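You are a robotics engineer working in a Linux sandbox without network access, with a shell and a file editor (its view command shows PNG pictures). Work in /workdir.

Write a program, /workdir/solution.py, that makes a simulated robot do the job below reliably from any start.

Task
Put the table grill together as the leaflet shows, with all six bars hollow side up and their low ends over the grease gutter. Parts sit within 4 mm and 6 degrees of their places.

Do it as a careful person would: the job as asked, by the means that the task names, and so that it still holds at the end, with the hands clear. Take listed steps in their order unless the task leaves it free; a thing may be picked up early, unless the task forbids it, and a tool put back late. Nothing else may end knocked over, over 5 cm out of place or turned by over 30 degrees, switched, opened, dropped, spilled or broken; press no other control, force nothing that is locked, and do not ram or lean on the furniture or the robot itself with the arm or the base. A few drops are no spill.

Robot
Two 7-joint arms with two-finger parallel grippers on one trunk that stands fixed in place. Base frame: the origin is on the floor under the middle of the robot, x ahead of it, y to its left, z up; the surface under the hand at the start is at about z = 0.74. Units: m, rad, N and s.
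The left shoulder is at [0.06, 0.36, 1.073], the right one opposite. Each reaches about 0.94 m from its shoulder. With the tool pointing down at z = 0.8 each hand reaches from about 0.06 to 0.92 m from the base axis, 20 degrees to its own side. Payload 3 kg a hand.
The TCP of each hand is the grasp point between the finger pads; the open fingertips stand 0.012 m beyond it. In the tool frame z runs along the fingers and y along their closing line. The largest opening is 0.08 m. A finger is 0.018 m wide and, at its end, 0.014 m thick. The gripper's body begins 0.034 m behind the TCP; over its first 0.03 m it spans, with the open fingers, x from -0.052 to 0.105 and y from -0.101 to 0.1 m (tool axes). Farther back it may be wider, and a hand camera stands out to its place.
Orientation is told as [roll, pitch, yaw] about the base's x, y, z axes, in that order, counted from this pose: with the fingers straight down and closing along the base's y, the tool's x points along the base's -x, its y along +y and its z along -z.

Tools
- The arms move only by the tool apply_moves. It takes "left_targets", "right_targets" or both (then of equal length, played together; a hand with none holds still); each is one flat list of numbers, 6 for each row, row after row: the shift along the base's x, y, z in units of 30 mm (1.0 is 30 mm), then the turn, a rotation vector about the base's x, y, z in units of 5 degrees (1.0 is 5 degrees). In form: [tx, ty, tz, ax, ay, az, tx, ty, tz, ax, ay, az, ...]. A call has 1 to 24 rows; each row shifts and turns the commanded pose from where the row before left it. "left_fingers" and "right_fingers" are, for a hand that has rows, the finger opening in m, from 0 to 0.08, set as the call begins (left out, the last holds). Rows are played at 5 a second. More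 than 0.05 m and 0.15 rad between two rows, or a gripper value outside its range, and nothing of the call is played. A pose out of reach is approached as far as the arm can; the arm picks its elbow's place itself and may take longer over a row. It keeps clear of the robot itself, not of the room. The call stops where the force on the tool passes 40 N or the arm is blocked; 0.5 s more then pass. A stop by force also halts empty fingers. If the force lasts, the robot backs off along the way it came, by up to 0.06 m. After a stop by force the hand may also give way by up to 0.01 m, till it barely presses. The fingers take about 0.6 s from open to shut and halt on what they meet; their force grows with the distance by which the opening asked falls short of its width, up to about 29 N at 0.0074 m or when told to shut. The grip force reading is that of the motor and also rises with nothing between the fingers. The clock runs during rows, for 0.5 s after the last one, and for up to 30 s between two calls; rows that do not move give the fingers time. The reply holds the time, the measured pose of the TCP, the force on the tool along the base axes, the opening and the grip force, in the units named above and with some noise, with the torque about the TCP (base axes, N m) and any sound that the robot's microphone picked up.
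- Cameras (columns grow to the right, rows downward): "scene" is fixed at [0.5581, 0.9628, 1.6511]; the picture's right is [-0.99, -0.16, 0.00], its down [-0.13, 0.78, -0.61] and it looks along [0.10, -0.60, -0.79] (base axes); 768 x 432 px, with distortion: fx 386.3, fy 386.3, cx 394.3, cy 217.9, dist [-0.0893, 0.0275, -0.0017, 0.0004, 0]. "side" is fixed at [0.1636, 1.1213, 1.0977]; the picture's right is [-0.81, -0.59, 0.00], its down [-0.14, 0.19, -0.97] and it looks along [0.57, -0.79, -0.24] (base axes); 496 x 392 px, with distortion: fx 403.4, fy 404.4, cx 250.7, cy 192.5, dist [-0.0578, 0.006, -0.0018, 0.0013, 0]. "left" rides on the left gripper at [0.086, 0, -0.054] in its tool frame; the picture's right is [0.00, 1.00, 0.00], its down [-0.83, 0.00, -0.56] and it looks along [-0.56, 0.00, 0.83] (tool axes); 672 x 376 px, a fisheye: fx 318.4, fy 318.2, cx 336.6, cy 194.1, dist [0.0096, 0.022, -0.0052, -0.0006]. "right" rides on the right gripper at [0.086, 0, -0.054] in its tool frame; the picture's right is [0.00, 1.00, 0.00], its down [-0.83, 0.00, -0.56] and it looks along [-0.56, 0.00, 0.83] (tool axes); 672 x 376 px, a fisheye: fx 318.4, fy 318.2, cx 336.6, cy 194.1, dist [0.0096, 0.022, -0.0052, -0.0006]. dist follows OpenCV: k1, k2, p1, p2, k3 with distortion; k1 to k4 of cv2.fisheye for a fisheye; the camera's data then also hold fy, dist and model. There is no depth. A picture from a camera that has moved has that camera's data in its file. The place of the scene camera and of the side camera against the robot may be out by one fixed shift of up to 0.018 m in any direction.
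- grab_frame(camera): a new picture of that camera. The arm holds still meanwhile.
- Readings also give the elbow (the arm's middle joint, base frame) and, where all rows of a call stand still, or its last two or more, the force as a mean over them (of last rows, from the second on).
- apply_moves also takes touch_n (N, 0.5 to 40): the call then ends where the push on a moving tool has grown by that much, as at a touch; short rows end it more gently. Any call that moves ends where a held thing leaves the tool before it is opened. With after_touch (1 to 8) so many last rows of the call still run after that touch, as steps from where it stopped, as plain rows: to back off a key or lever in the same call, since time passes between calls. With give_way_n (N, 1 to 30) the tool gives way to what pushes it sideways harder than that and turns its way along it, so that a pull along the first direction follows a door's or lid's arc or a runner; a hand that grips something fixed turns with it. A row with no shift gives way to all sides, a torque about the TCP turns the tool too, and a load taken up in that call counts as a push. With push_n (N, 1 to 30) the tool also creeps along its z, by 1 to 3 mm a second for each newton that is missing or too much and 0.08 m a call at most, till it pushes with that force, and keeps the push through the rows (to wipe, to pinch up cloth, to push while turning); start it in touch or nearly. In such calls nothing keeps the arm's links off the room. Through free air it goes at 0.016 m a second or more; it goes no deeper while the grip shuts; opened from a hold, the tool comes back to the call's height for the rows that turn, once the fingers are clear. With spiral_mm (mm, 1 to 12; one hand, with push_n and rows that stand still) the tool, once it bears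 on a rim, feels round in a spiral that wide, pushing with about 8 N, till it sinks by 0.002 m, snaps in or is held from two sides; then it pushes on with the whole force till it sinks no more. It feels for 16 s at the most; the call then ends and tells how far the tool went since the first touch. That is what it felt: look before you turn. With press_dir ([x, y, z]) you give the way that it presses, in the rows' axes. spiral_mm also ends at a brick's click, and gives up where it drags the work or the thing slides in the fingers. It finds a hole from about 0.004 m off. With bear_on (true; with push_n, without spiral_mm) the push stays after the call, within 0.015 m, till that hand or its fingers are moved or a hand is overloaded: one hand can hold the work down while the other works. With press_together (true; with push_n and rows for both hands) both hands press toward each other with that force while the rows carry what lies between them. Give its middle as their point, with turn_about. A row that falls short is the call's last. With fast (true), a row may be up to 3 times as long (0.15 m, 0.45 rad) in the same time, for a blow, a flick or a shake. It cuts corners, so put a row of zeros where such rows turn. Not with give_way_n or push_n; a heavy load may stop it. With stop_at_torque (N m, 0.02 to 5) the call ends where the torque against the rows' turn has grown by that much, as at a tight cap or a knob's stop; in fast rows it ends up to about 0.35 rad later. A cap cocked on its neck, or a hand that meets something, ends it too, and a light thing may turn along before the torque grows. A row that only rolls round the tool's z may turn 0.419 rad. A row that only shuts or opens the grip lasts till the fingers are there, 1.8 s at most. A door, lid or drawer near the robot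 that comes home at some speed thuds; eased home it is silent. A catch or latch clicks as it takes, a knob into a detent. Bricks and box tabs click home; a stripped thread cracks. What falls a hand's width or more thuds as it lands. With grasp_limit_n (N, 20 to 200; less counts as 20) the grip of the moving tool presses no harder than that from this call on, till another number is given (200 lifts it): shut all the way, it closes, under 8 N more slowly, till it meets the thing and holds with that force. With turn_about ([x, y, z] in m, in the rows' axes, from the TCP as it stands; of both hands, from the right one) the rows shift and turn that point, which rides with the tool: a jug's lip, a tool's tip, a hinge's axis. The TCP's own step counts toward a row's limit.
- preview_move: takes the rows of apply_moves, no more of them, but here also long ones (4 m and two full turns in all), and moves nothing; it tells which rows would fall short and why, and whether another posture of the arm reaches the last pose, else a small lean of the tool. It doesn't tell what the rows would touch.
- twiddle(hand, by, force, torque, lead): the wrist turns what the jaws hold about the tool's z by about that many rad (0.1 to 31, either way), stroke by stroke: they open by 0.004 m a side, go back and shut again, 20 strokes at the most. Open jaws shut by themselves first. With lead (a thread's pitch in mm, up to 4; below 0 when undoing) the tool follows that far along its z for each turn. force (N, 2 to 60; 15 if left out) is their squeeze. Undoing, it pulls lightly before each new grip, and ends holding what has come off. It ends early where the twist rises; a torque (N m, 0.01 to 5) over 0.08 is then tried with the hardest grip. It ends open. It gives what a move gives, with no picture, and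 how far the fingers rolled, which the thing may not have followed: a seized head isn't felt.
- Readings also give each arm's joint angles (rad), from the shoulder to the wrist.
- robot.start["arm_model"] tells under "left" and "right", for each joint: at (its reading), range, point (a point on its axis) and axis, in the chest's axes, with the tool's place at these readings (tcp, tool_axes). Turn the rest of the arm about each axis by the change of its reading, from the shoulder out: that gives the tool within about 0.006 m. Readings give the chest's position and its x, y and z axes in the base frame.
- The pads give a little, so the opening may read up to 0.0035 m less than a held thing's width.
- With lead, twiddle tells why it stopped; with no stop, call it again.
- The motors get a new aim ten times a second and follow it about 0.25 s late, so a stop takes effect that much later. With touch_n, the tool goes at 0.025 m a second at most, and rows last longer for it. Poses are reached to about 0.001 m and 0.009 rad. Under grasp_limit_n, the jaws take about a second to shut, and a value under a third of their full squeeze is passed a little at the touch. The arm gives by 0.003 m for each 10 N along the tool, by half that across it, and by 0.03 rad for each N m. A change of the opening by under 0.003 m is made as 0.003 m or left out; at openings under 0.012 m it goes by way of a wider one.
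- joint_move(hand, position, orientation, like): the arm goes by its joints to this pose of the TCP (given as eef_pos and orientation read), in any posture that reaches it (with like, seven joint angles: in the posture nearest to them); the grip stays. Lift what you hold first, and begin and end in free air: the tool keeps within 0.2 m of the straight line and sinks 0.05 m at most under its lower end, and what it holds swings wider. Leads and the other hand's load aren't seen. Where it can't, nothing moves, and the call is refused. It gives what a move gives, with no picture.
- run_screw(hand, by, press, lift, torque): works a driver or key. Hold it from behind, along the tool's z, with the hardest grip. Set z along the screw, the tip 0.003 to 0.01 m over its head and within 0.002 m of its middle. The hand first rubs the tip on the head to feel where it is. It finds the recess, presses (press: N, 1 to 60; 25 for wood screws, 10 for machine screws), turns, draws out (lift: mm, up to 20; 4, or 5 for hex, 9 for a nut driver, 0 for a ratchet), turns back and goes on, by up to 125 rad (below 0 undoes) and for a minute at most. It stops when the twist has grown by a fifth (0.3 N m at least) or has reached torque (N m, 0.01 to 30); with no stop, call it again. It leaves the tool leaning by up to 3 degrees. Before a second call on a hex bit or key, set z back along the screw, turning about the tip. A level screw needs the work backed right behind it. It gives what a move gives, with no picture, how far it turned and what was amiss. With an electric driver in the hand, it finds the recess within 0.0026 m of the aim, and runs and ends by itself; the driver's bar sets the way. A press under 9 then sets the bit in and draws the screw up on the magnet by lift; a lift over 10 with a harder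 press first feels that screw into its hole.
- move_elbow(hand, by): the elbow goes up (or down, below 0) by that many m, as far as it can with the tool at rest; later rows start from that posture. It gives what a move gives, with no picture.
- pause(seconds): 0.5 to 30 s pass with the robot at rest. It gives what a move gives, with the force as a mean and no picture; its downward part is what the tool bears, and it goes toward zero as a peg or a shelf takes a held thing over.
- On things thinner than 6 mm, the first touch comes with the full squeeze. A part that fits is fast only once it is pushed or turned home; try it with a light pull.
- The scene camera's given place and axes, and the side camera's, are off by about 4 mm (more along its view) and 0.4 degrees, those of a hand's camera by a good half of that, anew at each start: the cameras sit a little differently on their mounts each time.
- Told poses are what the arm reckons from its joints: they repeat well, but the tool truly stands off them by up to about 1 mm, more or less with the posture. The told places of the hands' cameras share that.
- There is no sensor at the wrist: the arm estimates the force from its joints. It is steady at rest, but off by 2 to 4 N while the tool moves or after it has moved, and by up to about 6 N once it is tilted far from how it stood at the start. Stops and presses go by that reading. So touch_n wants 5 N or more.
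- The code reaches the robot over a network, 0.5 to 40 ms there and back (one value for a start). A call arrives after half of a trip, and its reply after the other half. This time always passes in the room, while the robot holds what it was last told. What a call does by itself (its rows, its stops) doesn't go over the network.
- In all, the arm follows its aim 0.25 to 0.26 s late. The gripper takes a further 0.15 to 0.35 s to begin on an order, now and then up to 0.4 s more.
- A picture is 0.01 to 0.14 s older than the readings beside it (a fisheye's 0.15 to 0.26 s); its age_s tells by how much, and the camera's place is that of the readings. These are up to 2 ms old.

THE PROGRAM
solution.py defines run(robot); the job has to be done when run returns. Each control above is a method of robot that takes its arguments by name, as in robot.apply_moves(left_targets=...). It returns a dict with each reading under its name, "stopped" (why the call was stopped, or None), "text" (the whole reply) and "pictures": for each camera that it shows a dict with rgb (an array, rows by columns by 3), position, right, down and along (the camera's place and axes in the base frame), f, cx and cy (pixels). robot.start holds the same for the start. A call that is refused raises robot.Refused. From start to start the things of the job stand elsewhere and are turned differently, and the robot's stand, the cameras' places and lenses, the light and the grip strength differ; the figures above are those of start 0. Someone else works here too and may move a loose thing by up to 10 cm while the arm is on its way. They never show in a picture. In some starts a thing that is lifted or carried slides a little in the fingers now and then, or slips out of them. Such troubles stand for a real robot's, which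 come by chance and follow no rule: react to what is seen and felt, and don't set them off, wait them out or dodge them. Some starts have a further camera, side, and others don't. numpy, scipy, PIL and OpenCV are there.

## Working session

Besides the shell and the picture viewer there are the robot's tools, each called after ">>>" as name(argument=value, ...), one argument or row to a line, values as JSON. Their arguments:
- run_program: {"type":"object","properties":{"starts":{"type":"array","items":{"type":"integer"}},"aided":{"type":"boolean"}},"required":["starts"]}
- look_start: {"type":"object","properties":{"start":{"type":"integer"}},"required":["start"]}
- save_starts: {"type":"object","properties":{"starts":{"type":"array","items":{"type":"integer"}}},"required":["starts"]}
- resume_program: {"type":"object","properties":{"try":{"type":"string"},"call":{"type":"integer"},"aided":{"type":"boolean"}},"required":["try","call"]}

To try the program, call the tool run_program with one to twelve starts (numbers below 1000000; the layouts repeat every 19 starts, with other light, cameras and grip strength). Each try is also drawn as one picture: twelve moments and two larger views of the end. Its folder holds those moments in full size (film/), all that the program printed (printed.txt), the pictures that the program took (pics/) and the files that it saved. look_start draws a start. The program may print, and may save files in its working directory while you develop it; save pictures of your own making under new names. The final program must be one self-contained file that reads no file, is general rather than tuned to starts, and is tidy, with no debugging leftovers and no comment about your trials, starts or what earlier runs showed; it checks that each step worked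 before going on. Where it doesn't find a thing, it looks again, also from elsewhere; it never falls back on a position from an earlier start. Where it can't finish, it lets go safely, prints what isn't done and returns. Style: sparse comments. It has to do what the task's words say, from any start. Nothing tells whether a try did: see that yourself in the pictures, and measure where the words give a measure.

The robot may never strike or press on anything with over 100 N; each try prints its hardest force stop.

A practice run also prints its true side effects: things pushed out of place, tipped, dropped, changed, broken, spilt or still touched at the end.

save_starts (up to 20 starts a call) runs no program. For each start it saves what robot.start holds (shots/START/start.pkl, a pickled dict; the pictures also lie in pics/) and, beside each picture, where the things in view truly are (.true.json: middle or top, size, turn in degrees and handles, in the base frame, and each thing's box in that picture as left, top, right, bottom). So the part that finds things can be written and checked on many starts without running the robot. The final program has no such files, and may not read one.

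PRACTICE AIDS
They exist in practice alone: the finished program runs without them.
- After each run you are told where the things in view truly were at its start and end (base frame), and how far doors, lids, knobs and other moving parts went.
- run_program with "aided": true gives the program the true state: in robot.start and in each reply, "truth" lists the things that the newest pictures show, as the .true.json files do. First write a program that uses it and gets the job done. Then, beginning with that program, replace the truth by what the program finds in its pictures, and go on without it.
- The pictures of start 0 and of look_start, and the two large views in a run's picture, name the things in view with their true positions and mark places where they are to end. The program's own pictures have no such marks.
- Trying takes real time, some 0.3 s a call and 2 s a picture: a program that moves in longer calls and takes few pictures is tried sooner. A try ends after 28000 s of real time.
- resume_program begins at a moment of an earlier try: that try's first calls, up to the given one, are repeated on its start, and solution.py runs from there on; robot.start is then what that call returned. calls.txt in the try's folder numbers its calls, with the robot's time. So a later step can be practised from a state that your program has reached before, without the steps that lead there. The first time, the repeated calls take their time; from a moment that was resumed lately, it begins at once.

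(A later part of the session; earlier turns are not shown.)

```bash
cd /workdir; cat src/f_scene.py src/h_lookout.py
```

```text
def hand_cloud(opening, slim=False):
    """Points on the hand's underside, in the tool frame. Slim fingers stand for ones that go into a narrow gap."""
    def patch(xs, ys, z):
        return [(x, y, z) for x in xs for y in ys]

    gap = opening / 2 / MM
    points = []
    for z, across in ((12, [7] if slim else [1, 7, 13]), (-12, [12 if slim else 19]), (-22, [18 if slim else 24])):
        points += patch((-8, 0, 8), [side * (gap + y) for y in across for side in (-1, 1)], z)
    points += patch(np.linspace(-24, 24, 7), np.linspace(-100, 100, 27), -34)
    points += patch((-32, 32), np.linspace(-104, 104, 14), -42) + patch((-24, 0, 24), (-106, 106), -44)
    points += patch((-54,), np.linspace(-30, 30, 9), -50)
    points += patch(np.linspace(70, 110, 6), np.linspace(-20, 20, 6), -42)
    return np.array(points) * MM


class Relief:
    """The height of a set of shapes over the ground plane of their frame."""

    CELL = 0.002

    def __init__(self, items, ground=0.0):
        points = np.vstack([carry(pose, shape.cloud) for shape, pose in items])
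        self.low = points[:, :2].min(0) - 4 * self.CELL
        cells = np.round((points[:, :2] - self.low) / self.CELL).astype(int)
        heights = np.full(cells.max(0) + 5, ground, np.float32)
        np.maximum.at(heights, tuple(cells.T), points[:, 2])
        self.heights = cv2.dilate(heights, np.ones((3, 3)))

    def depths(self, poses, cloud):
        points, last = carry(poses, cloud), np.array(self.heights.shape) - 1
        cells = np.clip(((points[..., :2] - self.low) / self.CELL + 0.5).astype(int), 0, last)
        return self.heights[cells[..., 0], cells[..., 1]] - points[..., 2]

    def overlap(self, poses, cloud):
        """How far the cloud would have to rise from each pose to come clear."""
        return self.depths(poses, cloud).max(-1)


TIPS = DOWNWARD @ shift(z=-0.012)


class Kind:
    """A sort of part: the ways to hold it, and its places in the brazier's frame."""

    def __init__(self, name, shape, places, play, walls, lever, tips, gap, width, drop, hover, ends=()):
        self.name, self.shape, self.places, self.play = name, shape, places, play
        self.gap, self.width, self.drop, self.hover = gap * MM, width * MM, drop * MM, hover * MM
        self.hand, self.slim_hand = hand_cloud(self.gap), hand_cloud(self.gap, slim=True)
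        half, self.top = shape.points.max(0)[[0, 2]]
        self.rim = box_cloud((shape.points.max(0) + 3 * MM) * (1, 1, 0), 0.006) + self.top * UP
        self.room = box_cloud((shape.points.max(0) + 12 * MM) * (1, 1, 0), 0.012) + 5 * MM * UP
        own = Relief([(shape, np.eye(4))], -1.0)
        options = [(shift(x * MM, 0, tips[0] * MM) @ turn(z=90 * DEG) @ TIPS, 3.0) for x in ends]
        for x, y, tip, tilt in itertools.product(np.arange(-0.084, 0.085, 0.012), walls, tips, range(-30, 31, 10)):
            grip = shift(x, y * MM, (tip + 0.1 * abs(tilt)) * MM) @ turn(y=tilt * DEG) @ TIPS
            if abs(x) < lever * MM and own.overlap(grip, self.hand[self.hand[:, 2] < -0.03]) < -3 * MM:
                end_unseen, shallow = half + x > 0.078, tip > tips[0]
                options.append((grip, (1.25 * x / lever / MM) ** 2 + (tilt / 25) ** 2 + end_unseen + 2 * shallow))
        self.grips, self.costs = map(np.array, zip(*options))


class FlatKind(Kind):
    """A rail that has fallen over. It is held across its width, at a tooth that leaves room for a second hand."""

    def __init__(self):
        super().__init__("rail", FLAT_RAIL, [], None, (0,), lever=38, tips=[0], gap=54, width=42, drop=0, hover=0)
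        at_tooth = np.abs(self.grips[:, 0, 3]) > 0.035
        self.grips, self.costs = self.grips[at_tooth], self.costs[at_tooth]
        self.slim_hand = self.hand - (0, 0, 4 * MM)


PAN_KIND = Kind("coal pan", PAN, [PAN_PLACE], spread(4, 4, 0.3, 0, 0, 2), (-53.5, 53.5),
                lever=62, tips=[13], gap=12, width=2.9, drop=5, hover=50)
RAIL_KIND = Kind("rail", RAIL, RAIL_PLACES, spread(3, 0.7, 0.3, 0.5, 0, 0.3), (0,),
                 lever=38, tips=[18, 23], gap=18, width=6, drop=2, hover=42)
GUTTER_KIND = Kind("gutter", GUTTER, [GUTTER_PLACE], spread(4, 1.5, 0.3, 0, 0, 0.7), (-12.5, 12.5),
                   lever=86, tips=[7], gap=11, width=2.9, drop=4, hover=25, ends=(-108.5, 108.5))
BAR_KIND = Kind("bar", BAR, BAR_PLACES, spread(4, 0.3, 0.3, 0, 0, 0.1), (0,),
                lever=74, tips=[7.5], gap=27, width=23.5, drop=15, hover=25)
FLAT_KIND = FlatKind()
RAIL_KINDS = [RAIL_KIND, FLAT_KIND]
KINDS = [PAN_KIND, *RAIL_KINDS, GUTTER_KIND, BAR_KIND]
LEANS = [shift(z=RAIL_KIND.top) @ turn(x=roll * DEG) @ shift(z=-RAIL_KIND.top) for roll in (-25, 25)]
# How high over the table a fallen rail is looked for, and at which leans.
LIES = {RAIL_KIND: (0.004, LEANS), FLAT_KIND: (0.012, [np.eye(4)])}
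HALF_TURNS = np.array([np.eye(4), turn(z=np.pi)])


def facing(goal, pose):
    """The goal, turned round if that brings it nearer to the pose. Each part looks the same both ways."""
    return goal @ HALF_TURNS[int(goal[:3, 0] @ pose[:3, 0] < 0)]


def close(pose, goal, mm, degrees):
    miss = to_vector(inv(facing(goal, pose)) @ pose)
    return np.linalg.norm(miss[:3]) < mm * MM and np.linalg.norm(miss[3:]) < degrees * DEG


def on_table(pose):
    return shift(*pose[:2, 3], TABLE_Z) @ turn(z=np.arctan2(pose[1, 0], pose[0, 0]))


def resting(pose):
    """Where a fallen rail ends up when it is slid off what it leans on."""
    return pose if abs(pose[2, 1]) < 0.1 else on_table(pose)


def either_way(shape, guess, views, doubt, blockers):
    return max((Fit(shape, guess @ half, views, doubt, blockers) for half in HALF_TURNS), key=lambda fit: fit.merit)


def outdone(fit, shape, views, doubt, blockers):
    """Whether a shape fits clearly better further along its length, where its long edges match just as well."""
    rivals = (Fit(shape, fit.pose @ shift(side * far), views, doubt, blockers)
              for far in np.arange(0.014, 0.1, 0.014) for side in (-1, 1))
    return fit.merit < 1.6 and any(rival.merit > fit.merit + 0.15 and rival.count > 0.4 * fit.count
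                                   and not close(rival.pose, fit.pose, 6, 180) for rival in rivals)


class Thing:
    """Something that lies on the table, or in its seat on a carrier: a stand, the brazier or a hand."""

    def __init__(self, name, shape, kind=None, seat=None, carrier=None):
        self.name, self.shape, self.seat, self.carrier = name, shape, seat, carrier
        self.become(kind)
        self.place, self.lost, self.askew, self.corrections = None, seat is None, False, 0
        self.failed_grips, self.missed_at = [], []

    @property
    def pose(self):
        return self.seat if self.carrier is None else self.carrier.pose @ self.seat

    @property
    def held(self):
        return isinstance(self.carrier, Arm)

    @property
    def flat(self):
        return self.kind is FLAT_KIND

    @property
    def settled(self):
        """The pose of a loose thing. All but a rail stand level on the table."""
        return self.pose if self.kind in RAIL_KINDS else on_table(self.pose)

    def doubt(self, berth):
        fallen = self.kind in RAIL_KINDS and berth.carrier is None
        return spread(4, 4, 8, 8, 2, 1.5) if fallen else spread(4, 4, 0.7, 0, 0, 1.5)

    def become(self, kind, lean=0.0):
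        """A leaning rail keeps an upright pose over its foot, where fingers that open wide enough will right it."""
        self.kind, self.leans = kind, abs(lean) > 5 * DEG
        if self.leans:
            self.shape = joined([(kind.shape, turn(x=lean))])
            self.gap = kind.gap + 1.7 * kind.top * abs(np.sin(lean))
            self.hand = hand_cloud(self.gap)
        elif kind:
            self.shape, self.gap, self.hand = kind.shape, kind.gap, kind.slim_hand

    def sits(self, mm, degrees):
        return self.place is not None and close(self.seat, self.kind.places[self.place], mm, degrees)

    def put(self, pose, carrier=None):
        self.seat, self.carrier = pose if carrier is None else inv(carrier.pose) @ pose, carrier


class Berth:
    """Where a part is to go: a seat on the table or on a carrier, which may be one of its kind's places."""

    def __init__(self, seat, carrier=None, place=None):
        self.seat, self.carrier, self.place = seat, carrier, place

    pose = Thing.pose


class Scene:
    """What is known of the things on the table."""

    def __init__(self):
        self.front = None
        self.brazier = Thing("brazier", BRAZIER)
        self.stands = [Thing("bar stand", BAR_STAND), Thing("rail stand", RAIL_STAND)]
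        self.parts = [Thing("coal pan", PAN, PAN_KIND)]
        self.parts += [Thing("rail", RAIL, RAIL_KIND, seat, self.stands[1]) for seat in RAIL_SEATS]
        self.parts += [Thing("gutter", GUTTER, GUTTER_KIND)]
        self.parts += [Thing("bar", BAR, BAR_KIND, seat, self.stands[0]) for seat in BAR_SEATS]
        self.things = [self.brazier] + self.stands + self.parts
        self.berths = {kind: [Berth(part.seat, part.carrier) for part in self.todo(kind) if part.carrier]
                       + [Berth(seat, self.brazier, i) for i, seat in enumerate(kind.places)] for kind in KINDS}

    def todo(self, kind=None):
        return [part for part in self.parts if part.place is None and kind in (None, part.kind)]

    def next_kind(self):
        return min((part.kind for part in self.todo()), key=KINDS.index)

    def held(self):
        return [part for part in self.parts if part.held]

    def uppermost(self):
        """The placed parts that can still be got at."""
        placed = [part for part in self.parts if part.place is not None]
        return [part for part in placed if part.kind is placed[-1].kind]

    def astray(self):
        return [part for part in self.uppermost()
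                if part.corrections < 5 and not part.sits(2.0 + 0.4 * part.corrections, 3)]

    def free_places(self, kind):
        return sorted(set(range(len(kind.places))) - {part.place for part in self.parts if part.kind is kind})

    def riders(self, carrier):
        return [part for part in self.parts if part.carrier is carrier and not part.lost]

    def whole(self, thing, without=()):
        """The shape of a thing with what it carries."""
        riders = [(part.shape, part.seat) for part in self.riders(thing) if part not in without]
        return joined([(thing.shape, np.eye(4))] + riders)

    def blockers(self, *seen):
        """Shapes and poses of what is known to stand round the things that are looked at."""
        return [(thing.shape, thing.pose) for thing in self.things if not thing.held
                and not any(other and (other.lost or other in seen) for other in (thing, thing.carrier))]

    def neighbours(self, part):
        return sum(np.linalg.norm((other.pose - part.pose)[:3, 3]) < 0.045 for other in self.parts) - 1

    def loose(self):
        """The things that stay behind when the brazier is moved."""
        return self.stands + [part for part in self.parts if part.carrier in [None] + self.stands]

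    def relief(self, things):
        return Relief([(thing.shape, thing.pose) for thing in things], TABLE_Z)

    def inside_edge(self, points):
        return (points[..., 0] - self.front[0] - self.front[1] * points[..., 1]).min(-1)

    def search(self, thing, plan):
        """Where the pictures seem to show a lost thing, the best guess first."""
        shape, others = self.whole(thing), self.blockers(thing)
        taken = others and Relief(others, TABLE_Z)

        def free(pose):
            points = carry(pose, shape.points)
            inside = self.inside_edge(points[:, None])
            return -0.12 < inside.min() and inside.max() < 0.52 and not (
                taken and np.mean(taken.depths(pose, shape.points) > 0.006) > 0.15)

        def rated(berths):
            for berth in berths:
                points = carry(berth.pose, shape.points[::5])
                shown = {view: view.sees(points, others).mean() for view in plan.views}
                view = max(shown, key=lambda view: shown[view] - np.linalg.norm(view.eye - berth.pose[:3, 3]))
                if shown[view] > max(0.3, 0 if berth.carrier else 0.7 * view.sees(points).mean()):
                    fit = either_way(shape, berth.pose, [view], thing.doubt(berth), others)
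                    yield fit.merit, berth if berth.carrier else Berth(fit.pose)

        def best(found, least):
            return [berth for merit, berth in sorted(found, key=lambda item: -item[0]) if merit > least]

        height, leans = LIES.get(thing.kind, (0, [np.eye(4)]))
        poses = plan.candidates(shape, shift(z=TABLE_Z + height), 10, free)
        found = list(rated(Berth(pose @ lean) for pose in poses for lean in leans))
        if thing.kind in RAIL_KINDS:
            found += rated([Berth(berth.pose @ shift(0.036 * notches))
                            for berth in best(found, 0)[:3] for notches in (-2, -1, 1, 2)])
        found += rated(berth for berth in self.berths.get(thing.kind, []) if not any(
            other is thing.shape and close(pose, berth.pose, 15, 180) for other, pose in others))
        return best(found, 0.9)
SEEN = 0.65


class Lookout:
    """Keeps the scene in step with what the hands' cameras show."""

    def __init__(self, robot):
        self.arms = [Arm(robot, "left"), Arm(robot, "right")]
        self.scene, self.overview = Scene(), None

    def use(self, arm):
        for other in self.arms:
            if other is not arm and np.linalg.norm((other.pose - other.home)[:3, 3]) > 0.03:
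                other.travel(other.home)
        if arm:
            arm.unwind()

    def peer(self, x, ys, distance, arm=None):
        """Pictures of points on the table from above, by default with the arm that is handiest."""
        riders, middle = self.scene.riders, np.array([x, np.mean(ys), TABLE_Z])
        arm = arm or min(self.arms, key=lambda arm: np.linalg.norm(arm.shoulder - middle) - 0.2 * len(riders(arm)))
        self.use(arm)
        views = []
        for y in ys:
            views.append(arm.overlook(np.array([x, y, TABLE_Z]), DOWNWARD, None if riders(arm) else 0.08, distance))
            views[-1].load = [(part.shape, part.pose) for part in riders(arm)]
        return views

    def scan(self, x, arm):
        return self.peer(x, (0.56, 0.27) if arm.side > 0 else (-0.26, 0.02), 0.38, arm)

    def survey(self):
        first, views = [arm.look() for arm in self.arms], []
        for arm, start in zip(self.arms, first):
            own = self.scan(0.72, arm)
            views += own
            for opening in (0.03, 0.05, 0.015):
                arm.fingers(opening)
                own.append(arm.look())
                if calibrate([start] + own):
                    break
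        self.scene.front, self.overview = table_front(first + views), Plan(views)

    def plans(self, thing):
        """Ever more pictures to search for a thing in, beginning where it was last seen."""
        if thing.seat is None:
            yield self.overview
        else:
            last = thing.pose[:2, 3]
            yield Plan(self.peer(last[0], last[1] + np.array([-0.06, 0.06]), 0.36), last - 0.18, last + 0.18)
        for x in (0.76, 0.66, 0.82):
            self.overview = Plan([view for arm in self.arms for view in self.scan(x, arm)])
            yield self.overview

    def spot(self, thing, plan, aside):
        """Takes a closer look wherever a plan seems to show a lost thing. Tells whether it was there.
        More is asked of a rail, whose notches fit nearly as well a step further on."""
        scene = self.scene
        for berth in scene.search(thing, plan)[:4]:
            views = self.peer(berth.pose[0, 3], [berth.pose[1, 3] + aside], 0.3)
            fit = either_way(scene.whole(thing), berth.pose, views, thing.doubt(berth), scene.blockers(thing))
            roll, rail = np.arcsin(fit.pose[2, 1]), thing.kind in RAIL_KINDS
            if fit.support > SEEN and (fit.merit > 1.5 or not rail) and abs(roll) < (33 if thing.flat else 57) * DEG:
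                tilted = thing.flat and abs(roll) > 7 * DEG
                thing.put(fit.pose @ turn(x=0 if tilted else -roll), berth.carrier)
                thing.become(thing.kind, roll if thing.kind is RAIL_KIND and berth.carrier is None else 0)
                thing.place, thing.lost = berth.place, False
                return True
        return False

    def find(self, thing):
        for plan, aside in zip(self.plans(thing), (0, 0.07, -0.07, 0)):
            for kind in RAIL_KINDS if thing.kind in RAIL_KINDS else [thing.kind]:
                thing.become(kind)
                if self.spot(thing, plan, aside):
                    return
        raise Stuck(f"the {thing.name} could not be found")

    def locate(self, thing, views, doubted=()):
        """Updates the pose of something that stands on the table from the last view, and lines up the others.
        The doubted parts on it have no say. Less is asked where it was missed before and then found again."""
        scene, before = self.scene, thing.pose
        doubt = spread(3, 3, 0.7, 0, 0, 1) if len(views) == 1 else spread(2, 2, 0.7, 0, 0, 0.5)
        blockers = scene.blockers(thing) + [(part.shape, part.pose) for part in doubted]
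        shape, misses = scene.whole(thing, doubted), sum(close(before, pose, 4, 2) for pose in thing.missed_at[-2:])
        fit = Fit(shape, thing.settled, views[-1:], doubt, blockers)
        seen, may_have_slid = fit.support > SEEN - 0.1 * misses, thing is not scene.brazier and not misses
        hidden = fit.count < 20 or misses == 2 and not seen
        if hidden:
            return
        if not seen or may_have_slid and outdone(fit, shape, views[-1:], doubt, blockers):
            thing.lost = True
            thing.missed_at.append(before)
            raise Trouble(f"the {thing.name} is no longer where it was")
        thing.put(fit.pose)
        for view in views[:-1]:
            view.tool = fit.pose @ inv(before) @ view.tool

    def watch(self, view):
        """Makes sure that the things which a picture shows well have not been moved."""
        scene = self.scene
        for thing in scene.things:
            if thing.carrier is None and thing.shape.edges.size + len(scene.riders(thing)):
                shape = scene.whole(thing)
                if view.sees(carry(thing.pose, shape.points)).mean() > 0.6:
                    self.locate(thing, [view])

    def measure(self, part, views, doubt):
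        """Updates the seat of a part on its carrier. Tells whether it was seen there."""
        fit = Fit(part.shape, part.pose, views, doubt, self.scene.blockers(part))
        if fit.support > SEEN:
            part.put(fit.pose, part.carrier)
        return fit.support > SEEN

    def check_hold(self, arm, part):
        if arm.opening < 1.2 * MM:
            part.put(part.pose)
            part.lost = True
            raise Trouble(f"the {part.name} has left the fingers")

    def look_holding(self, arm, part):
        """Takes a picture, and updates how the part lies in the fingers. It may have slid along or down."""
        self.check_hold(arm, part)
        view, blockers, pivot = arm.look(), self.scene.blockers(), inv(part.seat)
        steady = Fit(part.shape, part.pose, [view], spread(1.5, 0.3, 0.7, 1, 0.7, 0.3), blockers, 8, pivot)
        slid = Fit(part.shape, part.pose, [view], spread(6, 0.4, 4, 3, 6, 0.3), blockers, 32, pivot)
        along, _, up = (inv(steady.pose) @ slid.pose)[:3, 3] / MM
        fit = slid if up < 1 and slid.merit > steady.merit + 0.1 + 0.04 * abs(along) else steady
        if steady.count > 15:
            if fit.support < 0.5:
                part.askew = True
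                raise Trouble(f"the {part.name} lies askew in the fingers")
            part.put(fit.pose, arm)
        view.load = [(part.shape, part.pose)]
        return view

    def inspect(self, arm, parts):
        """Measures how parts sit, the most doubtful one being first; from two sides where one seems to be off."""
        views, centre = [], np.mean([part.pose[:3, 3] for part in parts], axis=0)
        for yaw in (0, -40 * DEG * np.sign(wrap(arm.heading(arm.pose)[0] + arm.side))):
            views.append(arm.overlook(centre, turn(z=yaw) @ arm.pose))
            self.locate(self.scene.brazier, views, parts[:1])
            unseen = [part for part in parts if not self.measure(part, views, part.kind.play)]
            parts = [part for part in parts if part in unseen or not part.sits(1.5, 2)]
            if not parts:
                return
        for part in unseen:
            part.place, part.lost = None, True
```

```bash
cd /workdir; cat src/i_job.py; cat exp/x31.py
```

```text
class Job(Lookout):
    PATIENCE = 15
    DRAGS = 7
    MEETING = shift(0.68, 0, TABLE_Z + 0.26)

    def __init__(self, robot):
        super().__init__(robot)
        self.robot = robot
        self.arranged, self.drags, self.done = False, 0, False
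        self.origin = self.goal = self.grip = None

    def grasp(self, arm, part, grip, tool, width):
        if arm.feel_to(tool):
            opening = arm.opening
            arm.fingers(0.0)
            if abs(arm.opening - width) < 1.5 * MM:
                return
            arm.fingers(opening)
        part.failed_grips.append((arm, grip))
        raise Trouble(f"the fingers did not get hold of the {part.name}")

    def pick(self, arm, part, grip, goal):
        kind, base = part.kind, part.carrier or part
        self.use(arm)
        hover = shift(z=kind.top - carry(grip, [0, 0, 0.012])[2] + 0.014)
        views = [arm.overlook(part.pose[:3, 3], part.pose @ grip, part.gap)]
        self.locate(base, views)
        arm.travel(hover @ part.pose @ grip)
        views.append(arm.look())
        self.locate(base, views)
        if base is not part and not self.measure(part, views, spread(2, 0.7, 1, 1, 0.3, 0.3)):
            part.lost = True
            raise Trouble(f"the {part.name} is no longer where it was")
        arm.slide(shift(z=-5 * MM) @ hover @ part.pose @ grip)
        if part.leans and arm.feel_to(part.pose @ grip):
            arm.fingers(0.0)
            arm.fingers(0.012)
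        self.grasp(arm, part, grip, part.pose @ grip, kind.width)
        out = Planner(self.scene, self.arms).way_out(part) @ arm.aim
        self.origin, self.goal, self.grip = Berth(part.seat, part.carrier), goal, grip
        part.become(kind)
        part.carrier, part.seat = arm, inv(grip)
        if not arm.follow([shift(z=3 * MM) @ arm.aim, shift(z=3 * MM) @ out, shift(z=0.04) @ out], 0.005):
            arm.fingers(0.0)

    def clearance(self, part, pose):
        """How far over a pose the held part must be let go, for the hand to stay off the other things."""
        around = self.scene.relief([thing for thing in self.scene.things if thing is not part])
        overlap = around.overlap(pose @ inv(part.seat), part.kind.hand)
        return np.clip(overlap + 2 * MM, 0.3 * MM, part.kind.drop + 2 * MM)

    def place(self, arm, part, berth):
        def tool(height):
            return shift(z=height) @ berth.pose @ inv(part.seat)

        def look():
            views.append(self.look_holding(arm, part))
            if berth.carrier:
                self.locate(berth.carrier, views)
            elif len(views) == 1:
                self.watch(views[0])

        views, hover = [], part.kind.hover
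        high = max(arm.CLEAR_Z + 0.02 - tool(0)[2, 3], hover + 0.02)
        arm.travel(tool(high))
        look()
        arm.slide(tool(high - 0.01))
        for offset in (0, 0, 1, -1, 0):
            if not arm.feel_to(tool(hover)):
                raise Trouble(f"the {part.name} met something")
            look()
            aside = shift(y=offset * MM)
            height = self.clearance(part, berth.pose)
            arm.slide(tool(hover - 5 * MM) @ aside)
            arm.feel_to(tool(height) @ aside)
            look()
            if close(shift(z=-height) @ part.pose, berth.pose, 3, 3):
                self.let_go(arm, part, berth)
                return
            arm.slide(shift(z=hover - height) @ arm.aim, step=0.005)
        part.askew = True
        raise Trouble(f"the {part.name} did not go home")

    def let_go(self, arm, part, berth):
        arm.fingers(part.kind.gap)
        part.seat, part.carrier, part.place = berth.seat, berth.carrier, berth.place
        arm.slide(shift(z=0.03) @ arm.aim, step=0.005)

    def put_back(self, part):
        """Lowers a part to where it came from, which also levels it in the fingers."""
        arm, tool = part.carrier, self.origin.pose @ self.grip
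        arm.travel(shift(z=0.02) @ arm.aim)
        arm.travel(shift(z=0.16) @ tool)
        arm.feel_to(tool)
        self.let_go(arm, part, self.origin)
        part.lost, part.askew = True, False

    def hand_over(self, rail, taker, grip, pose):
        """Holds a fallen rail at a pose in the air, where the other hand takes it by its faces."""
        giver, leaver = rail.carrier, taker
        giver.travel(pose @ inv(rail.seat))
        taker.travel(rail.pose @ grip @ shift(z=-0.08), 0.026)
        self.check_hold(giver, rail)
        try:
            self.grasp(taker, rail, grip, rail.pose @ grip, RAIL_KIND.width)
            giver.fingers(giver.opening + 0.02)
            rail.carrier, rail.seat, leaver = taker, inv(grip), giver
        finally:
            leaver.slide(leaver.aim @ shift(z=-0.08))

    def turn_up(self, rail):
        """Gets a fallen rail upright: the other hand takes it by its foot, then gives it back by its notched edge."""
        giver, scene = rail.carrier, self.scene
        taker, = (arm for arm in self.arms if arm is not giver)
        free_end = -np.sign(inv(rail.seat)[0, 3])
        if giver.opening > FLAT_KIND.width / 2:
            pose = self.MEETING @ HALF_TURNS[int(giver.side < 0)] @ turn(x=-45 * DEG)
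            grips = LYING @ shift(0.036 * free_end, 0, 0.01) @ HALF_TURNS
            self.hand_over(rail, taker, min(grips, key=lambda grip: taker.heading(pose @ grip)[1]), pose)
        else:
            grip, goal = Planner(scene, self.arms).rail_grip(taker)
            half = HALF_TURNS[int(grip[0, 3] * free_end < 0)]
            self.hand_over(rail, taker, LYING @ half @ grip, self.MEETING @ HALF_TURNS[int(taker.side < 0)])
            rail.become(RAIL_KIND)
            rail.seat, self.grip, self.goal = inv(grip), grip, goal
            self.origin = Berth(facing(scene.stands[1].pose @ RAIL_SEATS[0], rail.pose))

    def deliver(self, part):
        arm, scene = part.carrier, self.scene
        self.check_hold(arm, part)
        self.use(arm)
        if part.flat:
            return self.turn_up(part)
        berth = Planner(scene, self.arms).destination(arm, part, self.goal)
        if berth is None:
            part.failed_grips.append((arm, self.grip))
            return self.put_back(part)
        self.place(arm, part, berth)
        if part.place is not None:
            self.inspect(arm, [part] + [other for other in scene.riders(scene.brazier)
                                        if other is not part and other.kind is part.kind and other.place is not None])

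    def adjust(self, tray):
        """Takes a placed tray by its rim again and shifts it by what it is off."""
        brazier, kind = self.scene.brazier, tray.kind
        seat = facing(kind.places[tray.place], tray.seat)
        arm, grip, start = Planner(self.scene, self.arms).regrip(tray, brazier.pose @ seat)
        start = inv(brazier.pose) @ start
        self.use(arm)
        views = [arm.overlook(brazier.pose[:3, 3] + 0.06 * UP, brazier.pose @ start, kind.gap)]
        self.locate(brazier, views)
        arm.travel(shift(z=0.03) @ brazier.pose @ start)
        self.locate(brazier, views + [arm.look()])
        arm.slide(shift(z=0.02) @ brazier.pose @ start)
        self.grasp(arm, tray, grip, brazier.pose @ start, kind.width)
        goal = brazier.pose @ seat @ grip
        arm.follow([shift(z=2 * MM) @ arm.aim, shift(z=2 * MM) @ goal, goal], 0.002)
        self.let_go(arm, tray, Berth(seat, brazier, tray.place))
        self.inspect(arm, [tray])

    def nudge(self, part):
        """Slides a bar along its notches by the friction of the fingertips on its edges."""
        brazier = self.scene.brazier
        arm, touch = Planner(self.scene, self.arms).touch(part)
        self.use(arm)
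        arm.travel(shift(z=0.02) @ part.pose @ touch, 0.012)
        self.locate(brazier, [arm.look()])
        arm.slide(shift(z=0.008) @ part.pose @ touch)
        arm.slide(shift(z=TABLE_Z - brazier.pose[2, 3] - 3 * MM) @ part.pose @ touch, step=0.002)
        way = (inv(part.seat) @ part.kind.places[part.place])[0, 3]
        arm.slide(shift(*part.pose[:3, 0] * (way + np.sign(way) * 1.5 * MM)) @ arm.aim, step=0.002)
        arm.slide(shift(z=0.02) @ arm.aim, step=0.005)
        part.seat = part.seat @ shift(way)
        self.inspect(arm, [part])

    def drag(self, arm, grip, hooks, goal):
        """Slides the brazier by fingers hooked behind its wall, or by a pinch that takes some weight off its feet.
        With parts in it, it has to go slowly, or it shakes them out of place."""
        brazier, load = self.scene.brazier, self.scene.uppermost()
        opening = DIP_OPENING if hooks else PINCH_OPENING
        self.use(arm)
        views = [arm.overlook(carry(brazier.pose, [0, 0, 0.06]), brazier.pose @ grip, opening, 0.3)]
        self.watch(views[0])
        arm.travel(shift(z=0.035) @ brazier.pose @ grip)
        self.locate(brazier, views + [arm.look()])
        if not arm.feel_to(brazier.pose @ grip):
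            raise Trouble("the fingers did not get round the brazier's wall")
        arm.fingers(opening if hooks else 0.0)
        if hooks or 2 * MM < arm.opening < 8 * MM:
            self.drags += 1
            end, eased = shift(*(goal - brazier.pose)[:2, 3]) @ arm.aim, shift(z=0 if hooks else 4 * MM)
            arm.follow([eased @ arm.aim, eased @ end, end], 0.001 if load else 0.008)
            brazier.put(shift(*(arm.pose - brazier.pose @ grip)[:2, 3]) @ brazier.pose)
        arm.fingers(opening)
        arm.slide(shift(z=0.03) @ arm.aim, step=0.005)
        self.locate(brazier, [arm.overlook(carry(brazier.pose, [0, 0, 0.06]), arm.pose)])
        if load:
            self.inspect(arm, load)

    def draw_out(self, part, arm, dip, way):
        """Pulls a part within reach with the fingertips, which press on a fallen rail or dip into a tray.
        In the gutter they bear on both rims, which keeps it from tipping."""
        self.use(arm)
        views = [arm.overlook(part.pose[:3, 3], part.pose @ dip, PRESS_OPENING if part.flat else DIP_OPENING)]
        self.watch(views[0])
        arm.travel(shift(z=0.028) @ part.settled @ dip)
        self.locate(part, views + [arm.look()])
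        self.drags += 1
        part.lost = True
        if part.flat:
            arm.feel_to(shift(z=-6 * MM) @ part.settled @ dip)
            arm.slide(shift(z=-2.5 * MM) @ arm.aim)
        if part.flat or arm.feel_to(part.settled @ dip, 4 * MM):
            arm.slide(way @ arm.aim, step=0.004)
            part.put(way @ part.pose)
        arm.slide(shift(z=0.03) @ arm.aim, step=0.005)

    def arrange(self):
        """Takes one step towards a layout in which the arms reach every part and place. Tells whether there was one."""
        planner = Planner(self.scene, self.arms)
        stations = planner.stations()
        for part in planner.stranded(stations[0][1]):
            pull = self.drags < self.DRAGS and (planner.slide_out if part.flat else planner.draw_out)(part)
            if pull:
                self.draw_out(part, *pull)
                return True
        for _, goal, clear in stations:
            aside = clear and planner.set_aside(goal)
            if aside:
                arm, grip, spot = aside
                self.pick(arm, planner.gutter, grip, Berth(spot))
                return True
            if not clear and goal is self.scene.brazier.pose:
                break
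            if not clear and self.drags < self.DRAGS:
                self.drag(*planner.drag(goal)[1:], goal)
                return True
        return False

    def advance(self):
        move = self.arranged and Planner(self.scene, self.arms).next_step()
        if move:
            self.pick(*move)
        elif self.arrange():
            self.arranged = False
        elif self.arranged:
            raise Stuck(f"no arm can take a {self.scene.next_kind().name} to its place")
        else:
            self.arranged = True

    def step(self):
        scene = self.scene
        lost = [thing for thing in scene.things if thing.lost]
        held, astray = scene.held(), scene.astray()
        if self.overview is None:
            self.survey()
        elif lost:
            self.arranged = False
            self.find(lost[0])
        elif held:
            self.deliver(held[0])
        elif astray:
            astray[0].corrections += 1
            (self.nudge if astray[0].kind is BAR_KIND else self.adjust)(astray[0])
        elif not scene.todo():
            arm = min(self.arms, key=lambda arm: np.linalg.norm((arm.pose - scene.brazier.pose)[:3, 3]))
            self.use(arm)
            self.inspect(arm, [part for part in scene.parts if part.kind in (GUTTER_KIND, BAR_KIND)])
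            self.done = not scene.todo() and not scene.astray()
        else:
            self.advance()

    def work(self):
        troubles = 0
        for _ in range(120):
            try:
                self.step()
            except Trouble as trouble:
                print(f"Trying again: {trouble}.")
                troubles += 1
            if self.done:
                return
            if troubles > self.PATIENCE:
                break
        raise Stuck("too many steps went wrong")

    def finish(self):
        """Sets down what is still held and takes the hands away."""
        for _ in range(3):
            with contextlib.suppress(Trouble, self.robot.Refused):
                for part in self.scene.held():
                    self.check_hold(part.carrier, part)
                    self.put_back(part)
                return self.use(None)


def run(robot):
    job = Job(robot)
    try:
        job.work()
    except (Stuck, robot.Refused) as reason:
        print(f"Stopping: {reason}.")
    job.finish()
    left = [part.name for part in job.scene.parts if not part.sits(4, 6)]
    if left:
        print("Not in place:", ", ".join(f"{left.count(name)} x {name}" for name in dict.fromkeys(left)))
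    else:
        print("The grill is put together.")
_pick=Job.pick
PLAN={}
def pick(self,arm,part,grip,goal):
    _pick(self,arm,part,grip,goal)
    if part.kind is RAIL_KIND:
        if not PLAN:
            rng=np.random.default_rng(int(self.robot.start['left_eef_pos'][0]*1e5)+3)
            PLAN.update(n=int(rng.random()<0.7),lean=rng.choice([-1,1])*rng.uniform(18,42),x=rng.uniform(-0.04,0.01),mode=MODE if MODE else rng.choice(['lean','drop']),h=rng.uniform(0.03,0.12),y=rng.uniform(-22,22)*MM)
        if PLAN['n']==0:
            PLAN['n']=-9;start=self.origin.pose;stand=self.scene.stands[1].pose
            if PLAN['mode']=='lean':
                s=np.sign(PLAN['lean']);a=abs(PLAN['lean'])*DEG;foot=9.5-14*np.tan(a)-3/np.cos(a)
                G=stand@shift(0,s*foot*MM,0.011+0.003*np.sin(a));G=shift(*np.sign(G[0,0])*G[:3,0]*PLAN['x'])@G
                L=facing(G@turn(x=-s*min(a,22*DEG)),start);G=facing(G,start)
                arm.slide(shift(z=0.03)@G@grip);arm.slide(shift(z=0.002)@G@grip,step=0.004);arm.slide(L@grip,step=0.003)
                arm.fingers(0.016);arm.slide(arm.aim@shift(z=-0.035));arm.slide(shift(z=0.03)@arm.aim);arm.fingers(0.0)
                print('leant',len(self.scene.todo(RAIL_KIND)),'%.0f'%PLAN['lean'])
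            else:
                arm.slide(shift(*start[:3,1]*PLAN['y']+(PLAN['h']-0.04)*UP)@arm.aim@turn(x=PLAN['lean']/4*DEG));arm.fingers(0.014);arm.fingers(0.0)
                print('dropped',len(self.scene.todo(RAIL_KIND)),'h%.0f y%.0f'%(PLAN['h']/MM,PLAN['y']/MM))
        PLAN['n']-=1
Job.pick=pick
_find=Job.find
def find(self,thing):
    _find(self,thing)
    if 'rail'==thing.name: print('found','flat' if thing.flat else 'gap %.0f'%(thing.gap/MM),'z%.0f'%((thing.pose[2,3]-TABLE_Z)/MM),thing.carrier and 'slot',[t.get('tilt') for t in TRUTH[0] if 'rail' in t['name']] if TRUTH else '')
Job.find=find
_adv=Job.advance
def advance(self):
    if self.scene.next_kind() is GUTTER_KIND: raise Stuck('enough')
    _adv(self)
Job.advance=advance
MODE='lean'
```

```bash
cd /workdir; cat src/c_parts.py src/e_arm.py
```

```text
def brazier_shape(length=118.0, width=83.0, wall=4.0, foot=21.0, floor=24.0, front=62.0, rear=80.0, top=98.0,
                  slot_y=60.0, slot=4.0, front_seat=74.0, rear_seat=82.0, hook_x=75.0, hook_w=7.0,
                  hook_z=58.0, hook_y=119.0, lip=67.0):
    """x along the rails, y from the hooks to the rear wall, z up from the table."""
    s = Sketch()
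    inner = length - wall
    s.solid((-length, -width, foot), (length, width, floor))
    s.block((-inner, -width, foot), (inner, wall - width, front))
    s.block((-inner, width - wall, foot), (inner, width, rear))
    steps = [(-width, top), (-slot_y - slot, front_seat), (-slot_y + slot, top),
             (slot_y - slot, rear_seat), (slot_y + slot, top), (width, top)]
    spans = [(a, b, z) for (a, z), (b, _) in zip(steps, steps[1:])]
    outline = [(-width, foot), (width, foot)] + [p for a, b, z in spans[::-1] for p in ((b, z), (a, z))]
    s.ring(inner, width - wall, floor, 1, 1)
    for side in (-1, 1):
        lo, hi = sorted((side * inner, side * length))
        s.prism(outline, 0, lo, hi)
        for a, b, z in spans:
            s.solid((lo, a, foot), (hi, b, z))
        x = side * hook_x
        s.block((x - hook_w, 3 - hook_y, hook_z - 4), (x + hook_w, -width, hook_z))
        s.block((x - hook_w, -hook_y, hook_z - 4), (x + hook_w, 3 - hook_y, lip))
        s.solid((side * 138, -45, 52), (side * 154, 45, 68))
        for y in (-62, 62):
            s.solid((side * 90, y - 8, 0), (side * 106, y + 8, foot))
    return s.shape(dark=True)


def tray_shape(length, width, height, corner, wall=2.2, floor=5.5):
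    """The floor is given as high as the rounding at the walls' foot makes it look."""
    s = Sketch()
    s.solid((-length, -width, 0), (length, width, floor))
    for side in (-1, 1):
        s.solid((-length, side * width, 0), (length, side * (width - wall), height))
        s.solid((side * length, -width, 0), (side * (length - wall), width, height))
    s.ring(length, width, 0, -1, -1, 0, corner)
    s.ring(length, width, height, 1, -1, 0, corner)
    s.ring(length - wall, width - wall, height, 1, 1, -1, corner - wall)
    s.ring(length - 4.1, width - 4.1, floor, 1, 1, 1, corner - 4.1)
    return s.shape(1.6)


def rail_shape(length=128.0, half=3.0, top=42.0, depth=9.0, ear=12.0, body=113.0, foot=109.0):
    s = Sketch()
    notches = [p for x in np.arange(90, -91, -36) for p in ((x + depth, top), (x, top - depth), (x - depth, top))]
    end = [(foot, 0), (body, 7), (body, ear), (length, ear), (length, top)]
    s.prism(end + notches + [(-x, z) for x, z in end[::-1]], 1, -half, half)
    s.solid((-foot, -half, 0), (foot, half, ear))
    s.solid((-length, -half, ear), (length, half, top - depth))
    for x in np.arange(-108, 109, 36):
        s.solid((x - 9, -half, top - depth), (x + 9, half, top))
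    return s.shape(3.0)


def bar_shape(length=95.0, edge=12.0, rim=3.3):
    """x along the bar, z up from the keel of the V."""
    s = Sketch()
    section = [(0, 0), (edge, edge), (edge, edge + rim), (0, rim), (-edge, edge + rim), (-edge, edge)]
    s.prism(section, 0, -length, length)
    leg, sheet = edge * 2 ** 0.5, rim / 2 ** 0.5
    s.solid((-length, 0, 0), (length, leg, sheet), turn(x=45 * DEG))
    s.solid((-length, 0, 0), (length, sheet, leg), turn(x=45 * DEG))
    for side in (-1, 1):
        s.solid((-length, side * (edge - 0.3), edge), (length, side * edge, edge + rim))
    return s.shape(2.5, dark=True)


def rail_stand_shape():
    s = Sketch()
    s.block((-95, -50, 0), (95, 50, 10))
    for x, y, side in itertools.product((-75, 75), (-25, 25), (-1, 1)):
        s.block((x - 12, y + side * 3.5, 10), (x + 12, y + side * 15.5, 24))
    return s.shape()


def bar_stand_shape():
    s = Sketch()
    s.solid((-70, -120, 0), (70, 120, 8))
    for x in (-60, 60):
        s.solid((x - 6, -120, 8), (x + 6, 120, 20))
        for y in range(-120, 121, 40):
            s.solid((x - 6, max(y - 12, -120), 20), (x + 6, min(y + 12, 120), 28))
    return Shape(s.boxes)


def hand_shape(opening):
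    s = Sketch()
    gap = opening / 2 / MM
    for side in (-1, 1):
        s.solid((-9, side * gap, -6), (9, side * (gap + 14), 11))
        s.solid((-9, side * (gap + 8), -14), (9, side * (gap + 19), -6))
        s.solid((-10, side * (gap + 12), -24), (10, side * (gap + 24), -14))
        s.solid((-11, side * (gap + 4), -34), (11, side * (gap + 27), -24))
    s.solid((-28, -101, -130), (28, 101, -34))
    return Shape(s.boxes)


def fingertip_edges(opening):
    """Points, directions and the way out of the dark pad, in the tool frame, of the fingertips' edges in view."""
    lines = [((9, 2, 8.85), (9, 7.7, 8.85), (0, 0, 1)), ((9, 9.2, -4.7), (9, 9.2, 7.3), (0, 1, 0)),
             ((9, 14.1, -4.7), (9, 14.1, 7.3), (0, 0, 0)), ((9, 3, -6.2), (9, 7.7, -6.2), (0, 0, 0)),
             ((-8.4, 2, -6.2), (-8.4, 7.2, -6.2), (-1, 0, 0)), ((-6.4, 8.2, -6.2), (7, 8.2, -6.2), (0, 1, 0))]
    one = np.array(lines) * MM
    one[:, :2, 1] += opening / 2
    start, end, outward = np.vstack([one, one * (1, -1, 1)]).swapaxes(0, 1)
    points = np.linspace(start, end, 8, axis=1).reshape(-1, 3)
    return points, np.repeat(unit(end - start), 8, axis=0), np.repeat(unit(outward), 8, axis=0)


BRAZIER = brazier_shape()
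PAN = tray_shape(101.7, 54.7, 26.9, 6.0)
GUTTER = tray_shape(109.7, 13.7, 18.8, 4.1)
RAIL = rail_shape()
LYING = shift(0, -0.021, 0.003) @ turn(x=-90 * DEG)
FLAT_RAIL = joined([(RAIL, LYING)])
BAR = bar_shape()
RAIL_STAND = rail_stand_shape()
BAR_STAND = bar_stand_shape()
RAIL_SEATS = [shift(0, y, 0.010) for y in (-0.025, 0.025)]
BAR_SEATS = [shift(0, y, 0.021) for y in np.linspace(-0.1, 0.1, 6)]

# The places in the brazier's frame, as the leaflet shows them.
PAN_PLACE = shift(0, 0, 0.024)
RAIL_PLACES = [shift(0, 0.060, 0.070), shift(0, -0.060, 0.062)]
GUTTER_PLACE = shift(0, -0.0995, 0.058)
BAR_PLACES = [shift(x, -0.012, 0.0984) @ turn(x=np.arctan2(8, 120)) @ turn(z=90 * DEG)
              for x in np.linspace(-0.09, 0.09, 6)]


class Trouble(Exception):
    """A step did not work out, and can be tried again."""


class Stuck(Exception):
    """There is no way to go on."""


CAMERA = np.array([0.086, 0, -0.054])
SIGHT = np.array([-np.sin(27 * DEG), 0, np.cos(27 * DEG)])


class Arm:
    SPAN = 0.708
    TWIST = 150 * DEG
    CLEAR_Z = TABLE_Z + 0.18

    def __init__(self, robot, name):
        self.robot, self.name = robot, name
        self.side = 1 if name == "left" else -1
        self.shoulder = np.array(robot.start["chest position"]) + robot.start["arm_model"][name]["point"][1]
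        self.home = shift(0.42, self.side * 0.56, 1.06) @ DOWNWARD
        self.read(robot.start)
        self.aim, self.easy_posture = self.pose, list(self.joints)
        picture = robot.start["pictures"][name]
        axes = Rotation.from_matrix(np.array([picture["right"], picture["down"], picture["along"]]).T)
        self.mount = inv(self.pose) @ from_vector(np.r_[picture["position"], axes.as_rotvec()])

    def read(self, reply):
        self.pose = shift(*reply[self.name + "_eef_pos"])
        self.pose[:3, :3] = Rotation.from_euler("xyz", reply[self.name + "_orientation"]).as_matrix() @ DOWNWARD[:3, :3]
        self.opening = reply[self.name + "_gripper_width"]
        self.joints = reply[self.name + "_joint angles"]

    def look(self):
        return View(self.robot.grab_frame(camera=self.name)["pictures"][self.name], self.pose, self.opening, self.mount)

    def slack(self, poses):
        """How much nearer than the arm's full stretch these tool poses are."""
        axis = poses[..., :3, 2]
        back = self.shoulder - poses[..., :3, 3] + 0.2069 * axis
        along = (back * axis).sum(-1)
        aside = np.linalg.norm(back - along[..., None] * axis, axis=-1)
        return self.SPAN - np.hypot(along, aside - 0.088)

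    def heading(self, poses):
        """The tool's yaw, unwound to the wrist's range, and its distance from that range's middle."""
        out = poses[..., :2, 3] - self.shoulder[:2]
        middle = np.arctan2(out[..., 1], out[..., 0]) - self.side * 45 * DEG
        twist = wrap(np.arctan2(-poses[..., 1, 0] - poses[..., 0, 1], poses[..., 1, 1] - poses[..., 0, 0]) - middle)
        return middle + twist, np.abs(twist)

    def reaches(self, pose, stretch=0.0):
        return self.slack(pose) > -stretch and self.heading(pose)[1] < self.TWIST + 20 * stretch

    def drawn_in(self, pose):
        """The pose, moved towards the shoulder as far as it takes to reach it."""
        inward = unit(self.shoulder[:2] - pose[:2, 3])
        while self.slack(pose) < -0.004:
            pose = shift(*0.004 * inward) @ pose
        return pose

    def between(self, a, b, step):
        ends = []
        for pose in (a, b):
            yaw = self.heading(pose)[0]
            ends.append(np.r_[pose[:3, 3], yaw, to_vector(turn(z=-yaw) @ pose @ DOWNWARD)[3:]])
        change = ends[1] - ends[0]
        count = int(max(np.linalg.norm(change[:3]) / step, np.linalg.norm(change[3:]) / min(3 * step, 0.12))) + 1
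        return [shift(*v[:3]) @ turn(z=v[3]) @ turn(*v[4:]) @ DOWNWARD for v in np.linspace(*ends, count + 1)[1:]]

    def play(self, poses, opening=None, touch=None):
        """Runs through the poses and comes to rest. Tells whether nothing stopped the arm."""
        rows, last = [], self.aim
        for pose in poses:
            move, spin = pose[:3, 3] - last[:3, 3], to_vector(pose @ inv(last))[3:]
            count = int(max(np.linalg.norm(move) / 0.048, np.linalg.norm(spin) / 0.14)) + 1
            rows += [np.r_[move / 0.03, spin / (5 * DEG)] / count] * count
            last = pose
        rows += [np.zeros(6)] * 2
        options = {} if touch is None else {"touch_n": touch}
        if opening is not None:
            options[self.name + "_fingers"] = float(opening)
        for i in range(0, len(rows), 24):
            reply = self.robot.apply_moves(**{self.name + "_targets": np.ravel(rows[i:i + 24]).tolist()}, **options)
            self.read(reply)
            if reply["stopped"]:
                self.aim = self.pose
                return False
        miss = to_vector(inv(last) @ self.pose)
        self.aim = last @ from_vector(miss * (0.3 if np.abs(miss[:3]).max() < 3 * MM else 1.0))
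        return True

    def slide(self, pose, opening=None, touch=None, step=0.01):
        return self.play(self.between(self.aim, pose, step), opening, touch)

    def follow(self, corners, step):
        return self.play(sum((self.between(a, b, step) for a, b in zip([self.aim] + corners, corners)), []))

    def fingers(self, opening):
        self.play([self.aim] * 2, opening)

    def travel(self, pose, opening=None):
        """Goes to a pose by way of the free air over the table's things."""
        corners = [self.aim] + [shift(z=max(self.CLEAR_Z - T[2, 3], 0)) @ T for T in (self.aim, pose)]
        path = self.between(*corners[:2], 0.02) + self.between(*corners[1:], 0.04)
        if not self.play([self.drawn_in(T) for T in path], opening):
            raise Trouble(f"the {self.name} arm was stopped on its way")
        if pose[2, 3] < self.CLEAR_Z and not self.feel_to(pose):
            raise Trouble(f"the {self.name} hand met something")

    def unwind(self):
        """Goes back to an easy posture if the upper arm has turned far round."""
        if max(abs(self.joints[0]), abs(self.joints[2])) > 1.8:
            self.travel(self.home)
            self.read(self.robot.joint_move(hand=self.name, position=self.home[:3, 3].tolist(),
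                                            orientation=[0.0, 0.0, 0.0], like=self.easy_posture))
            self.aim = self.pose

    def feel_to(self, pose, within=2 * MM):
        """A guarded straight move. One stop may be noise in the force reading, so it tries twice."""
        return any(self.slide(pose, touch=7.0) or np.linalg.norm((self.pose - pose)[:3, 3]) < within for _ in range(2))

    def overlook(self, point, tool, opening=None, distance=0.28):
        """Takes a picture of a point from above, with about the yaw of a given tool pose."""
        for tilt in (15, 5, -5, -15):
            pose = turn(z=self.heading(tool)[0]) @ turn(y=tilt * DEG) @ DOWNWARD
            pose = shift(*point - carry(pose, CAMERA + distance * SIGHT)) @ pose
            pose[2, 3] = max(pose[2, 3], self.CLEAR_Z)
            if self.slack(pose) > -0.02:
                break
        self.travel(pose, opening)
        return self.look()
```

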